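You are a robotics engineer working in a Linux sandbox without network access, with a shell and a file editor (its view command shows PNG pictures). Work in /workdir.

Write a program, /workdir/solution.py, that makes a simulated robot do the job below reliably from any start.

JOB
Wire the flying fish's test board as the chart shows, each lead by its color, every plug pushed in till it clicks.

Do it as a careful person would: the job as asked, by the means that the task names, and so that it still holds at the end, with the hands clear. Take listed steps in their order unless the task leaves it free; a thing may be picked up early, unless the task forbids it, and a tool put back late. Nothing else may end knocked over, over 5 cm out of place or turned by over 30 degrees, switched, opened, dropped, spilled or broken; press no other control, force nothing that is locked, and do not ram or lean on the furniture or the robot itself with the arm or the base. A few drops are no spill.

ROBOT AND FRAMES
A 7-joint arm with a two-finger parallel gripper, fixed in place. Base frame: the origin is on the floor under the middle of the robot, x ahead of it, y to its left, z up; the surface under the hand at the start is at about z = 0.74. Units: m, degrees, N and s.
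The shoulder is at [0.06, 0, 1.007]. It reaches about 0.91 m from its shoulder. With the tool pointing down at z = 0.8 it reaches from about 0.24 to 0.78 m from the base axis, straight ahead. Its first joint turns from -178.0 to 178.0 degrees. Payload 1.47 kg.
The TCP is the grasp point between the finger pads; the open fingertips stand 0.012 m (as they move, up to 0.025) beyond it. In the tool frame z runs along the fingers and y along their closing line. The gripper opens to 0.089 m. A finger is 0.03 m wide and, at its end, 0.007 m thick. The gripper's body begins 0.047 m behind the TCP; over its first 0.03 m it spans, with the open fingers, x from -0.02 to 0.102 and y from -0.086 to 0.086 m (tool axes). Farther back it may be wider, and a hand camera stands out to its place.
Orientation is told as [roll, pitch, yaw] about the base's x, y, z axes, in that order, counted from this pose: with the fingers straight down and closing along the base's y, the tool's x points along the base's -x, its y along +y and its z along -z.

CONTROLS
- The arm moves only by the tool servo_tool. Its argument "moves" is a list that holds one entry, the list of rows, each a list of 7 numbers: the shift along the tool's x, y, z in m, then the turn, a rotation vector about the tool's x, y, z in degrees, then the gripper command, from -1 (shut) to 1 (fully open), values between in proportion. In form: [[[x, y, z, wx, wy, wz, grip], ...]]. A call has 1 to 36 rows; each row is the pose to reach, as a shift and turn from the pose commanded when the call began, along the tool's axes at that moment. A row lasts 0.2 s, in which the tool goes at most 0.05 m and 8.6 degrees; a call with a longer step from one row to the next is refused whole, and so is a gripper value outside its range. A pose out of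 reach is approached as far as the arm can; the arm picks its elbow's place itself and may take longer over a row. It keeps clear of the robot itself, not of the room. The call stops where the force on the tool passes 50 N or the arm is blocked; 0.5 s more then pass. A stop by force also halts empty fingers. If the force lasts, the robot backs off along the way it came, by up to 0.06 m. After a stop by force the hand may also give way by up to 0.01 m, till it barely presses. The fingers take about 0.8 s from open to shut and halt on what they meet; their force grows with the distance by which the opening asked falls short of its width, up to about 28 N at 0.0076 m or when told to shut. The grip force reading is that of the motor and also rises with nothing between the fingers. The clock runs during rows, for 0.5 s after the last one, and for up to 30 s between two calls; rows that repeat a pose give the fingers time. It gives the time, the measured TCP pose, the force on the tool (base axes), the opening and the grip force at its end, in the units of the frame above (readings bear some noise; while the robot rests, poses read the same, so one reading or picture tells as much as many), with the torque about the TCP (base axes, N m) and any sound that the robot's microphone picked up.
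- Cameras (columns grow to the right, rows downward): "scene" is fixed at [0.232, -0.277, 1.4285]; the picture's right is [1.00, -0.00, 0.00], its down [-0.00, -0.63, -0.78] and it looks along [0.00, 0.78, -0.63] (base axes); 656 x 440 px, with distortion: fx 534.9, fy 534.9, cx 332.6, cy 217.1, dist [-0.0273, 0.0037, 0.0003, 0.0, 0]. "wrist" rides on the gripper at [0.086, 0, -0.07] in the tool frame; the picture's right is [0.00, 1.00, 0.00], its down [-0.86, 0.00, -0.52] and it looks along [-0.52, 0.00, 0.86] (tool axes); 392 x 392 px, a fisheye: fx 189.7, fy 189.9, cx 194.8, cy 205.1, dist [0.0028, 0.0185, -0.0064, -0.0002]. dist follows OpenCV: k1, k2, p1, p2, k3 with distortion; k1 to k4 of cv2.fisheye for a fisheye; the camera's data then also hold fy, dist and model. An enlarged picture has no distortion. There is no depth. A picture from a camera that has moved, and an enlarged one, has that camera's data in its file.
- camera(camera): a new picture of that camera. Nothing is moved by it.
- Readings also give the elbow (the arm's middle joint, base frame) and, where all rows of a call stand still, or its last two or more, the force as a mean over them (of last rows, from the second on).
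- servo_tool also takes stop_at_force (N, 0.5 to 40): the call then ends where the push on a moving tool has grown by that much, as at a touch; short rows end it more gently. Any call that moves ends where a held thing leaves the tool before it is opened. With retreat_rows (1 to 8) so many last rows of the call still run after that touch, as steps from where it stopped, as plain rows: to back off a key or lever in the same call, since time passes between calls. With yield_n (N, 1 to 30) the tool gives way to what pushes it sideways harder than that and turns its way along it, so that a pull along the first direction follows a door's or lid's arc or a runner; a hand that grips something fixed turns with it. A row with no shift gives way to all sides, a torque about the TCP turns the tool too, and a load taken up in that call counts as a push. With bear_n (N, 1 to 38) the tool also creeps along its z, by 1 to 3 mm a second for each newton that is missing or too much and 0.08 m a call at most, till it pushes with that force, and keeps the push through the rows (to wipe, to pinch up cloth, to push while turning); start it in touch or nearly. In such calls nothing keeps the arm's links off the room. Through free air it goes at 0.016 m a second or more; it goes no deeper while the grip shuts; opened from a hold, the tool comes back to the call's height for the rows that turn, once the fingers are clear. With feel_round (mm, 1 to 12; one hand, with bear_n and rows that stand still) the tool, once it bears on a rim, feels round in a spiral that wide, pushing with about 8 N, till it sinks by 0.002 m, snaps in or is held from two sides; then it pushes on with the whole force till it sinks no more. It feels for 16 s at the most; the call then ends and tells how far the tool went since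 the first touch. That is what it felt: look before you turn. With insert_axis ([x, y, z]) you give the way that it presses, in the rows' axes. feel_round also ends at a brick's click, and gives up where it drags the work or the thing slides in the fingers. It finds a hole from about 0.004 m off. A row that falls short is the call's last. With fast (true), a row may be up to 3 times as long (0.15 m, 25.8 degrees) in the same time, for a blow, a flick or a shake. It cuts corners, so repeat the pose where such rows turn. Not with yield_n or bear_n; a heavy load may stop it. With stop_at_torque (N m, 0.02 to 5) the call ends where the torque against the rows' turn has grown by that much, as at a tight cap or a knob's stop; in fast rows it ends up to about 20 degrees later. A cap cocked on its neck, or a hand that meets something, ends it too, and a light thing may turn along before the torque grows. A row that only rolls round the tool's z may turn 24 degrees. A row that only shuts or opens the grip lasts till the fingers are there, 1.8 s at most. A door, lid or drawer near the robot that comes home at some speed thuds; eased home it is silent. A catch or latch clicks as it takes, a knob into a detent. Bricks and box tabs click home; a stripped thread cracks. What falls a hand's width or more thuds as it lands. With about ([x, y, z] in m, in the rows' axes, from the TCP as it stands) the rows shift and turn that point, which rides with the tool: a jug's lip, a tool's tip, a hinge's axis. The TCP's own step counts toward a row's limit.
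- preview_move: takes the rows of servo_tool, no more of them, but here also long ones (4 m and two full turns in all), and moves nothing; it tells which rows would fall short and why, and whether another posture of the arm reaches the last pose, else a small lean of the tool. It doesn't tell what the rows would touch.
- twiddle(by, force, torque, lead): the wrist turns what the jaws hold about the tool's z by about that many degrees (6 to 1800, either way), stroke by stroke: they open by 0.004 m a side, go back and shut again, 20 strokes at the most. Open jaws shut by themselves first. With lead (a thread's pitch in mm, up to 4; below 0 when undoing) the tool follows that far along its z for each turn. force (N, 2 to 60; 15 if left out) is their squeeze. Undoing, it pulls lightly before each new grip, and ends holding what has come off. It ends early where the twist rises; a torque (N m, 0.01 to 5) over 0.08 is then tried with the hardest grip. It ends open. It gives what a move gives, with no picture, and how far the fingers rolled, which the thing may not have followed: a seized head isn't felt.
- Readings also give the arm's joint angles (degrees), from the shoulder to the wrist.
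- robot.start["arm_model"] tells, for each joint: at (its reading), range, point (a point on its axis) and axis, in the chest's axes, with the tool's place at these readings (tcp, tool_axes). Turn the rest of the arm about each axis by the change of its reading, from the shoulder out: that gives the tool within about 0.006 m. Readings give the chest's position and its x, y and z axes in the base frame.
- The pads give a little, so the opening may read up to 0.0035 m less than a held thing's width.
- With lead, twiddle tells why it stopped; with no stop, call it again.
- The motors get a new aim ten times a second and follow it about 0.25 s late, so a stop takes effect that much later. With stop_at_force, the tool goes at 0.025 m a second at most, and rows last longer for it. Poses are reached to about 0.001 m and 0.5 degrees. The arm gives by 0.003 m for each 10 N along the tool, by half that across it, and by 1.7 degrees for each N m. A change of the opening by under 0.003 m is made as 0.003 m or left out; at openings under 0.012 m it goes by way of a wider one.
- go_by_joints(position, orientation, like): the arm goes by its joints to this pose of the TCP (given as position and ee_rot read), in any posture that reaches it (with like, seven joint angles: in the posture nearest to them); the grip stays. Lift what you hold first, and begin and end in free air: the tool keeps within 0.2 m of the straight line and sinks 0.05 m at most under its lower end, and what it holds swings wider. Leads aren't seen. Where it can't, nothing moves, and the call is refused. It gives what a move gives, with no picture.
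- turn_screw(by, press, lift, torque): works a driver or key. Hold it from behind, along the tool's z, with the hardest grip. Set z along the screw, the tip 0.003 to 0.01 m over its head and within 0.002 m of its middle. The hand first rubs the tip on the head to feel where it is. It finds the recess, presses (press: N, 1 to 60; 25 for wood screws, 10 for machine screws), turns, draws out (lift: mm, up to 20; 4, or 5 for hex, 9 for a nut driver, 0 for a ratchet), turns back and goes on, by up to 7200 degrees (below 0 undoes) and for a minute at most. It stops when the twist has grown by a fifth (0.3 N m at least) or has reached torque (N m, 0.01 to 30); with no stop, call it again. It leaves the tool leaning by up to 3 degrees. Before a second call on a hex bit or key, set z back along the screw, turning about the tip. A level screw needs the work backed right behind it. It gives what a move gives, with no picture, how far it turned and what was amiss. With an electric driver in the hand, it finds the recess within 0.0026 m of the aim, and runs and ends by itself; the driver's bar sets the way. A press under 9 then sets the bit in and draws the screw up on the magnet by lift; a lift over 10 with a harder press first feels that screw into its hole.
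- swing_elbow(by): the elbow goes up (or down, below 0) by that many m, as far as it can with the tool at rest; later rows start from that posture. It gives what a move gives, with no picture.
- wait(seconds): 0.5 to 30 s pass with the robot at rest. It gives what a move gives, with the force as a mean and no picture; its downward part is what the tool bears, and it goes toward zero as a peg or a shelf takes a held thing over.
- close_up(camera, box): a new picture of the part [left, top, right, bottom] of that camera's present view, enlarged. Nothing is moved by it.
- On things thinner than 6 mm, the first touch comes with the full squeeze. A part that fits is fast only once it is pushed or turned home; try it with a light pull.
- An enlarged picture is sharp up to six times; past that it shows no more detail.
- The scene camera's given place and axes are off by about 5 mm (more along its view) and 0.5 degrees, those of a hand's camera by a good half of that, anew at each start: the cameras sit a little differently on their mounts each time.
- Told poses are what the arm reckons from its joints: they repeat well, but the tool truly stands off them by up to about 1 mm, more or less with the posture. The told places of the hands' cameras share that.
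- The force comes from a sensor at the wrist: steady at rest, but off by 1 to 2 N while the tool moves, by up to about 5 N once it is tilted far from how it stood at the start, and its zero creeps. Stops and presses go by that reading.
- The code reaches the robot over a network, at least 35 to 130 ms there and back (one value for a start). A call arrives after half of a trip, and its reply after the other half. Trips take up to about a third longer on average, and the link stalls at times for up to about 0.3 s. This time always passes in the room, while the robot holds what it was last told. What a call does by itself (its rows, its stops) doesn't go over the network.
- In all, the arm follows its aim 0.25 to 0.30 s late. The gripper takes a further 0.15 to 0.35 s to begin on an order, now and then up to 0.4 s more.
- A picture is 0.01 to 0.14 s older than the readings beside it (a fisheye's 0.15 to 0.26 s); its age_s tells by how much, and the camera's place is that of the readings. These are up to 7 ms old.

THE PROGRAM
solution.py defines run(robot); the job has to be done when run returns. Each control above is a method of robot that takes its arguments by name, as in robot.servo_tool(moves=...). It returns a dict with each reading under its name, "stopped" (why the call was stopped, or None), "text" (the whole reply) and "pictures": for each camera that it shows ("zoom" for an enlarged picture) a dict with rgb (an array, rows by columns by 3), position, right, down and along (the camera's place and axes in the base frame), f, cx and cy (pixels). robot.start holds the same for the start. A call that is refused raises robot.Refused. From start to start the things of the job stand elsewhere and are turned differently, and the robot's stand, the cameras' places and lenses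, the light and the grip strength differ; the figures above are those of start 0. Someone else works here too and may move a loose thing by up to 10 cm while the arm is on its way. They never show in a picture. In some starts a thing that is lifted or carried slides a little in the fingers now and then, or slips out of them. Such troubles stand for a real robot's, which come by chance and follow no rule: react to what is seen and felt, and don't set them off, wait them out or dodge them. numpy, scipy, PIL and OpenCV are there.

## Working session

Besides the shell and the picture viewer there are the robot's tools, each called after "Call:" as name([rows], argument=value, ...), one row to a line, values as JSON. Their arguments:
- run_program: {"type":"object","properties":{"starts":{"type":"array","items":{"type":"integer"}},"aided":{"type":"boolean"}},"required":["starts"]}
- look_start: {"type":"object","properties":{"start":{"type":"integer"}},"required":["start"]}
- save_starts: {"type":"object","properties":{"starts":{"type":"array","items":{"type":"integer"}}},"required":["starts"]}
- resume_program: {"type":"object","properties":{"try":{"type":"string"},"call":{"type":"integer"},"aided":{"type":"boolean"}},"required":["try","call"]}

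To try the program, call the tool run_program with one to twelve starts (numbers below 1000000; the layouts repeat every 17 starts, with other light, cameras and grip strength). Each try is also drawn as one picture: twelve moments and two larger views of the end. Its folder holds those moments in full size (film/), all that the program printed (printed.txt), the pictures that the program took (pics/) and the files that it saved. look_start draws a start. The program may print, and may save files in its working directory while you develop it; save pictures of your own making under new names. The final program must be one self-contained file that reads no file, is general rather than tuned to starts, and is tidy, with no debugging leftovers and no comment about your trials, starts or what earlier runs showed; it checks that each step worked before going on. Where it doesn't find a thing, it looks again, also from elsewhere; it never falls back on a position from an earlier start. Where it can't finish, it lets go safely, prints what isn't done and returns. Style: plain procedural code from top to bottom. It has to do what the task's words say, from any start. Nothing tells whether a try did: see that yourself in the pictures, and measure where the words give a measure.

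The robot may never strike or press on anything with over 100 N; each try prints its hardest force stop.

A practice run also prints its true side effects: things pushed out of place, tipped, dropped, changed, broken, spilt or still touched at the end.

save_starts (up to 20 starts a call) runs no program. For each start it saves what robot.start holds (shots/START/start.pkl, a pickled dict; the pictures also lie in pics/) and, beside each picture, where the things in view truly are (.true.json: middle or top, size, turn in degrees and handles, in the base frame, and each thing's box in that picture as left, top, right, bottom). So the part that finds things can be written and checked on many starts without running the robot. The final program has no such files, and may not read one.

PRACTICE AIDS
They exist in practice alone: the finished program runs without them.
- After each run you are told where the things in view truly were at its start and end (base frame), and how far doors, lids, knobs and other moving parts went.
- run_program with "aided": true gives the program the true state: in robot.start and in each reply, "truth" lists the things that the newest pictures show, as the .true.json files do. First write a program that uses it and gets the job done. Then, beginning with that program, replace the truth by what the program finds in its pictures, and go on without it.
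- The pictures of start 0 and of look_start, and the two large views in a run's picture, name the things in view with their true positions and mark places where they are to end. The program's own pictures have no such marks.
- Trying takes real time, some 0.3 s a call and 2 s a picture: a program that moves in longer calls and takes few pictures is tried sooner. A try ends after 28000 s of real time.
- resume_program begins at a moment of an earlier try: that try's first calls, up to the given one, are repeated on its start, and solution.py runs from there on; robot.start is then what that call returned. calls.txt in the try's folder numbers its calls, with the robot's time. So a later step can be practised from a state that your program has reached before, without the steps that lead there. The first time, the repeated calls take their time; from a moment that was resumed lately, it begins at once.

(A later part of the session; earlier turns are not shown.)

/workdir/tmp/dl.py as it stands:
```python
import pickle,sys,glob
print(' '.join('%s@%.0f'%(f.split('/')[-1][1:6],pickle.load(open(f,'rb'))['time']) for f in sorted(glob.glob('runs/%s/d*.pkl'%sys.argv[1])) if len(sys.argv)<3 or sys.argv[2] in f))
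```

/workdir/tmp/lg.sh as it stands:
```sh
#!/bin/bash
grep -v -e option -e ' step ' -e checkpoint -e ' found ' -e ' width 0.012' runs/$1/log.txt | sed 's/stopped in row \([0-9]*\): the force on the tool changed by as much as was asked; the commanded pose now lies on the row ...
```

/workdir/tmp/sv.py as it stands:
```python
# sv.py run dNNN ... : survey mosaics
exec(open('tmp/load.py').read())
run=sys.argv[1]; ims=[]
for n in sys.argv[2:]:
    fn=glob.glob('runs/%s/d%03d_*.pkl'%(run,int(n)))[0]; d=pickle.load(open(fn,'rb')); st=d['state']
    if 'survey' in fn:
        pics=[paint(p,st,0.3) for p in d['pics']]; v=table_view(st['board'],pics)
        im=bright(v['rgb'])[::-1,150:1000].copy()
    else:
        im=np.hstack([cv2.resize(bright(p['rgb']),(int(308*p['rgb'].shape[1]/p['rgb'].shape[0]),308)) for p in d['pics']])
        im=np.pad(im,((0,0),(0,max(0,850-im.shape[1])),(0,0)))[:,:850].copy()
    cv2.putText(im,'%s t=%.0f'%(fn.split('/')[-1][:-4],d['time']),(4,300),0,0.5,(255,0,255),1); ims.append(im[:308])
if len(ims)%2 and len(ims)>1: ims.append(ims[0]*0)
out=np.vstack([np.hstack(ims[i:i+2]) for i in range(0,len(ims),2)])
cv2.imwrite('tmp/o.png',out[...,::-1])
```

```bash
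cd /workdir && for r in 4 3 5; do tmp/lg.sh 016_start$r 130 | grep -e TAKE -e drag -e haul -e FAIL | grep -v 'TAKE.* [0-9]\(\.[0-9]*\)\?$'; echo; done; python3 tmp/dl.py 016_start4 survey
```

```text
c104 TAKE green RECEIVER 3 46.0
c104 drag green [0.3010 -0.0860 0.0250] to [0.3500 -0.2400 0.0060] {yaw:-195.0, length:0.0930, cost:-0.807}
c112 haul stopped TOUCH3 [2.6 1.400 -0.5] 0.0021 [0.0691 0.1307 0.0009]
c113 haul stopped TOUCH2 [3.2 1.800 -0.800] 0.0021 [0.0699 0.1281 0.0040]
c114 haul stopped TOUCH2 [4.2 2.4 -1.] 0.0021 [0.0708 0.1256 0.0067]
c114 dragged TOUCH2 0.0021 [4.2 2.4 -1.]
c125 TAKE green RECEIVER 3 46.0
c125 drag green [0.3330 -0.0750 0.0250] to [0.3500 -0.2200 0.0060] {yaw:-165.0, length:0.0640, cost:-0.946}
c132 haul stopped TOUCH3 [1.800 1.700 -2.3] 0.0015 [0.0013 0.0015 -0.0024]
c134 haul stopped TOUCH2 [6.5 4.5 -5.2] 0.0015 [0.0906 0.1150 -0.0005]
c134 dragged TOUCH2 0.0015 [6.5 4.5 -5.2]
c144 TAKE green RECEIVER 3 46.0
c144 drag green [0.2410 -0.0540 0.0250] to [0.2600 -0.2400 0.0060] {yaw:-175.0, length:0.0830, cost:-0.890}
c152 dragged None 0.0029 [4.2 2.1 0.3]
c271 TAKE green RECEIVER 3 46.0
c271 drag green [0.2540 -0.2160 0.0250] to [0.1300 -0.1600 0.0060] {yaw:-185.0, length:0.0910, cost:-0.6713}
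c282 FAILED
c323 TAKE green RECEIVER 3 51.0
c323 drag green [0.3340 -0.0960 0.0250] to [0.5 -0.0900 0.0060] {yaw:-155.0, length:0.1620, cost:-0.3394}
c331 haul stopped TOUCH5 [0.2 2.5 -1.] 0.0015 [-0.0958 0.0941 -0.0010]
c332 haul stopped TOUCH3 [-0.2 3.1 -1.200] 0.0015 [-0.0883 0.0921 -0.0014]
c333 haul stopped TOUCH3 [-0.700 2.9 -1.100] 0.0015 [-0.0820 0.0914 -0.0021]
c334 haul stopped TOUCH2 [-0.800 3.5 -1.] 0.0015 [-0.0799 0.0906 -0.0033]
c334 dragged TOUCH2 0.0015 [-0.800 3.5 -1.]
c344 TAKE green RECEIVER 3 14.9
c422 TAKE blue TAIL 13.9
c461 TAKE blue RECEIVER 2 46.0
c461 drag blue [0.1640 -0.1090 0.0250] to [0.2700 -0.1400 0.0060] {yaw:-215.0, length:0.0590, cost:-0.833}
c469 haul stopped TOUCH4 [-0.800 3.1 -0.4] 0.0025 [-0.0447 0.0841 0.0014]
c470 haul stopped TOUCH2 [-0.2 1.500 -0.5] 0.0025 [-0.0422 0.0797 0.0012]
c471 haul stopped TOUCH3 [-0.700 3.1 -0.2] 0.0025 [-0.0403 0.0763 0.0018]
c471 dragged TOUCH3 0.0025 [-0.700 3.1 -0.2]
c482 TAKE blue RECEIVER 2 46.0
c482 drag blue [0.1780 -0.1030 0.0250] to [0.0700 -0.1 0.0060] {yaw:-195.0, length:0.0510, cost:0.0436}
c490 dragged None 0.0021 [-0.2 0.1 -1.]
c500 TAKE blue RECEIVER 2 46.0
c500 drag blue [0.1140 -0.0980 0.0250] to [0.2100 -0.1300 0.0060] {yaw:-225.0, length:0.0590, cost:-0.929}
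c508 dragged None 0.0025 [-0.3 0.2 -1.]

c219 TAKE black RECEIVER PWR 46.0
c219 drag black [-0.0220 -0.0730 0.0250] to [-0.0200 -0.1500 0.0060] {yaw:-75.1, length:0.0630, cost:-0.930}
c229 haul stopped TOUCH8 [1.300 0.900 -0.1] 0.0030 [0.0088 0.0090 -0.0001]
c230 haul stopped TOUCH3 [2.5 2.8 0.2] 0.0030 [0.0053 0.0074 0.0037]
c231 haul stopped TOUCH2 [2.5 3.2 0.1] 0.0030 [0.0047 0.0073 0.0037]
c231 dragged TOUCH2 0.0030 [2.5 3.2 0.1]
c395 TAKE yellow POD 46.0
c395 drag yellow [0.2300 -0.1780 0.0250] to [0.1700 -0.2400 0.0060] {yaw:-215.1, length:0.0560, cost:-0.972}
c403 dragged None 0.0030 [0.1 -0.1 -0.4]

c388 TAKE yellow POD 46.0
c388 drag yellow [0.1950 -0.1630 0.0250] to [0.1100 -0.2400 0.0060] {yaw:-45.0, length:0.1110, cost:-0.766}
c396 haul stopped TOUCH13 [1.400 2.8 0.2] 0.0027 [0.0022 0.0044 0.0026]
c397 dragged None 0.0027 [3.4 6.3 0.2]

001_s@47 004_s@95 007_s@149 008_s@186 009_s@218 010_s@258 013_s@312 016_s@362 019_s@413 021_s@438 024_s@493 025_s@530 028_s@590 031_s@647 034_s@705 035_s@740 036_s@774 037_s@808 040_s@857
```

```bash
cd /workdir && python3 tmp/sv.py 016_start4 1 7 10 19 24 34 35 40
```

```text
(no output)
```

View /workdir/tmp/o.png

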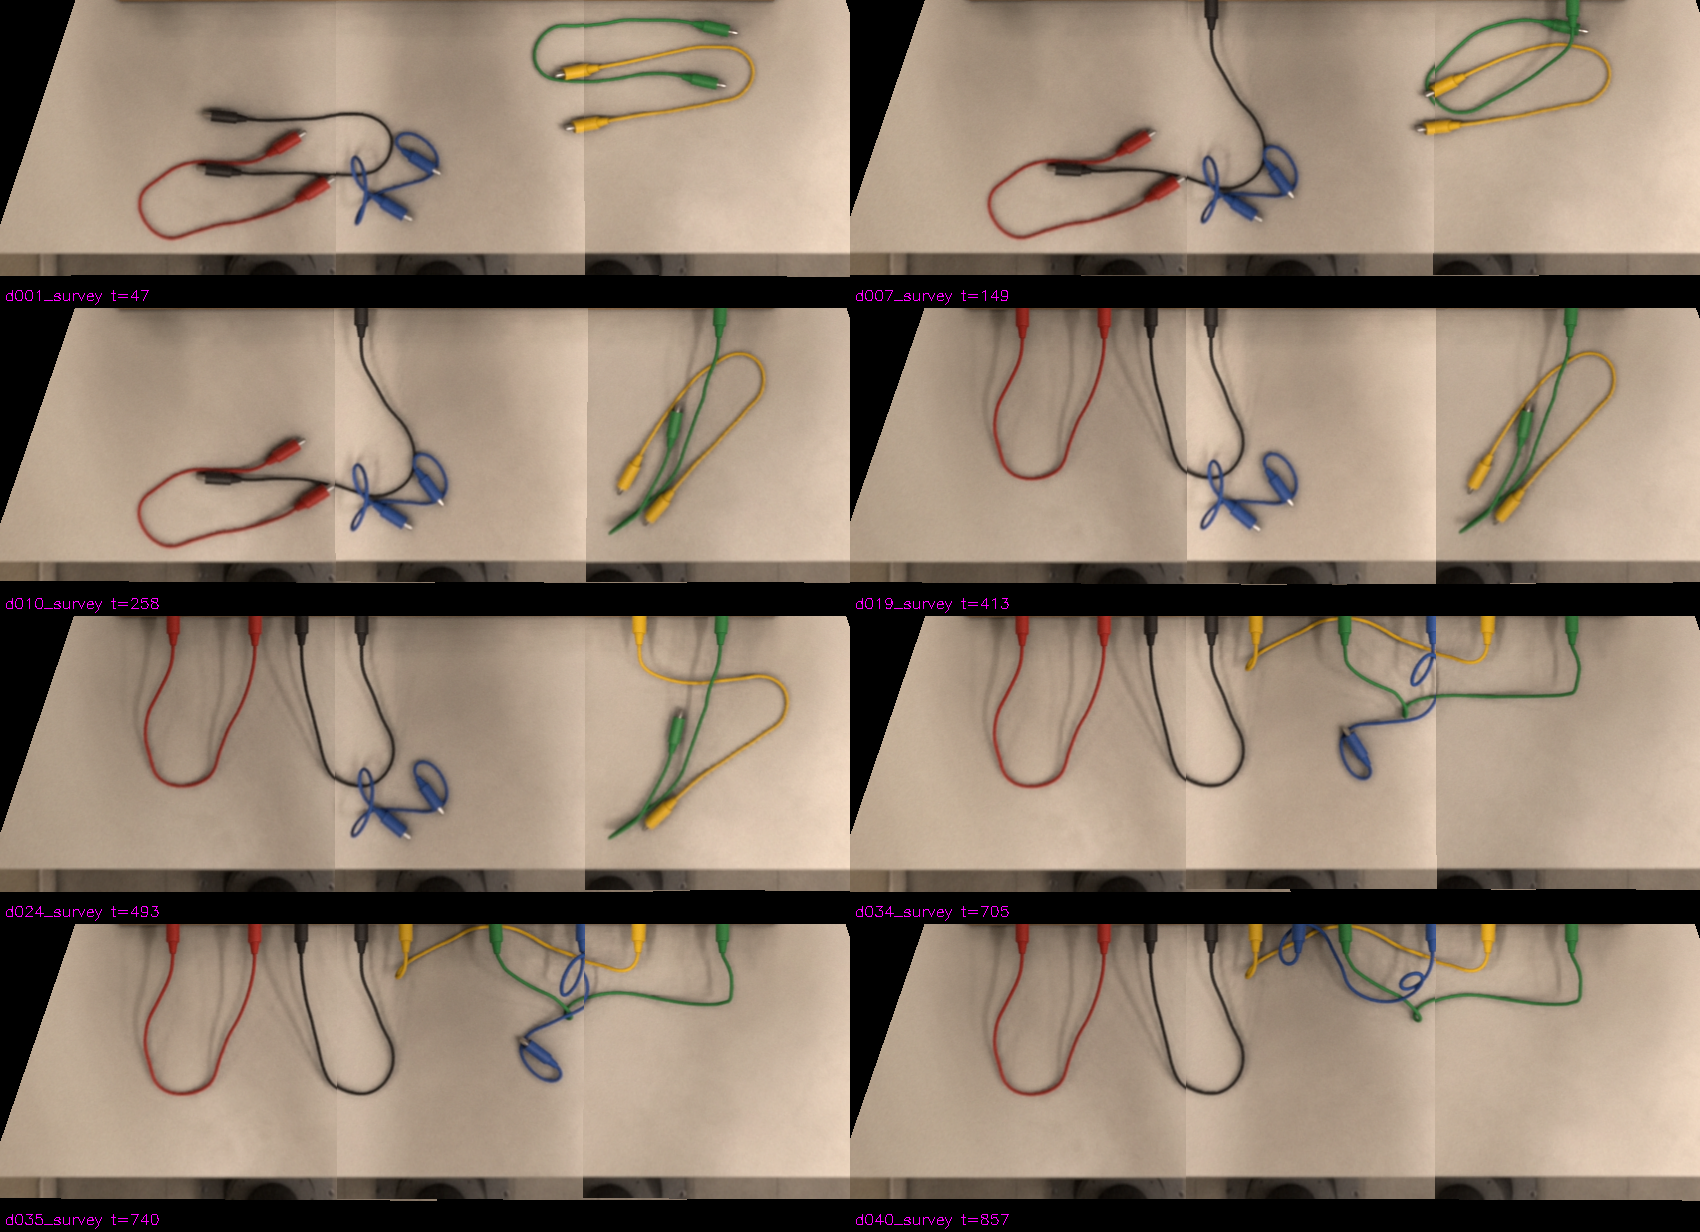

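```bash
cd /workdir && tmp/lg.sh 016_start0 150 | sed -n '/c669 drag/,$p' | grep -v -e 'in hand' -e ' fit ' -e swung -e pinched -e SHORT -e 'haul stopped' -e plan | head -40; grep -h ' socket ' runs/016_*/log.txt | grep True | awk '{print $(NF-2), $(NF-1), $NF}' | python3 -c "
import sys,numpy as np
a=np.loadtxt(sys.stdin); print(len(a)); print(np.percentile(a,[0,1,5,25,50,75,95,100],axis=0).round(4))"
```

```text
c669 drag blue [0.0870 -0.1320 0.0250] to [-0.0100 -0.1700 0.0060] {yaw:-115.0, length:0.0370, cost:-0.815}
c679 dragged TOUCH2 0.0020 [4.0 1.900 -0.6]
c690 socket SWITCH OUT True 0.0005 0.3882 0.5278
c703 socket SWITCH OUT True -0.0015 0.2726 0.6390
c703 drag blue [0.0710 -0.1780 0.0250] to [0.1 -0.1200 0.0060] {yaw:-125.0, length:0.0560, cost:-0.808}
c711 dragged None 0.0020 [-1.600 0.5 -0.4]
c721 socket SWITCH OUT True -0.0003 0.3982 0.4746
c732 socket SWITCH IN True -0.0020 0.2455 1.
c732 socket SWITCH OUT True -0.0018 0.3195 0.704
c732 socket RECEIVER 3 True -0.0024 0.2246 1.
c732 drag blue [0.0640 -0.0940 0.0250] to [-0.0200 -0.1800 0.0060] {yaw:-145.0, length:0.0580, cost:0.1366}
c737 down [0.0004 0.0004 0.0039] True [-1.500 0.5 0.900]
c741 dragged TOUCH2 0.0024 [1.800 2.0 -0.2]
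c751 socket SWITCH OUT True -0.0009 0.4171 0.5869
c762 socket SWITCH OUT True -0.0015 0.3135 0.702
c762 drag blue [0.0690 -0.1200 0.0250] to [-0 -0.1800 0.0060] {yaw:-115.0, length:0.0330, cost:0.0799}
c767 down [0.0006 0.0003 0.0036] True [-1.200 0.6 0.700]
c771 dragged TOUCH2 0.0020 [1.700 2.4 -0.1]
c781 socket SWITCH OUT True -0.0012 0.4082 0.5754
c781 socket RECEIVER 2 True -0.0020 0.2911 1.
c794 socket SWITCH OUT True -0.0021 0.3075 0.704
c794 socket RECEIVER PWR True -0.0025 0.2811 0.896
c794 socket RECEIVER 1 True -0.0023 0.2467 1.
c794 socket RECEIVER 2 True -0.0029 0.2188 1.
c794 drag blue [0.0640 -0.0950 0.0250] to [-0.0200 -0.2 0.0060] {yaw:-145.0, length:0.0610, cost:0.730}
c803 dragged TOUCH2 0.0029 [2.3 2.8 -0.800]
c813 socket SWITCH IN True -0.0020 0.2927 1.
c813 socket SWITCH OUT True -0.0016 0.4033 0.6012
c813 socket RECEIVER 2 True -0.0025 0.2558 1.
c825 socket SWITCH OUT True -0.0009 0.2837 0.753
c825 socket RECEIVER 2 True -0.0023 0.2068 1.
c825 drag blue [0.0700 -0.1210 0.0250] to [-0 -0.2 0.0060] {yaw:-115.0, length:0.0420, cost:0.5254}
c830 down [0.0006 0.0002 0.0039] True [-1.400 0.700 0.700]
c834 dragged TOUCH2 0.0020 [1.900 3.0 -0.2]
c844 socket SWITCH OUT True -0.0007 0.4117 0.4972
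c856 socket SWITCH OUT True -0.0015 0.3167 0.701
c856 socket RECEIVER 1 True -0.0023 0.2954 1.
c856 socket RECEIVER 2 True -0.0021 0.2334 1.
c856 drag blue [0.0680 -0.0940 0.0250] to [-0.0200 -0.2 0.0060] {yaw:-145.0, length:0.0610, cost:0.883}
c861 down [0.0001 0.0007 0.0045] True [-1.900 2.0 1.400]
266
[[-3.400e-03  0.000e+00  0.000e+00]
 [-3.300e-03  0.000e+00  0.000e+00]
 [-2.600e-03  2.307e-01  4.877e-01]
 [-1.600e-03  3.090e-01  5.417e-01]
 [-7.000e-04  4.147e-01  6.386e-01]
 [-4.000e-04  4.432e-01  7.748e-01]
 [ 1.000e-04  5.857e-01  1.000e+00]
 [ 6.000e-04  6.237e-01  1.000e+00]]
```

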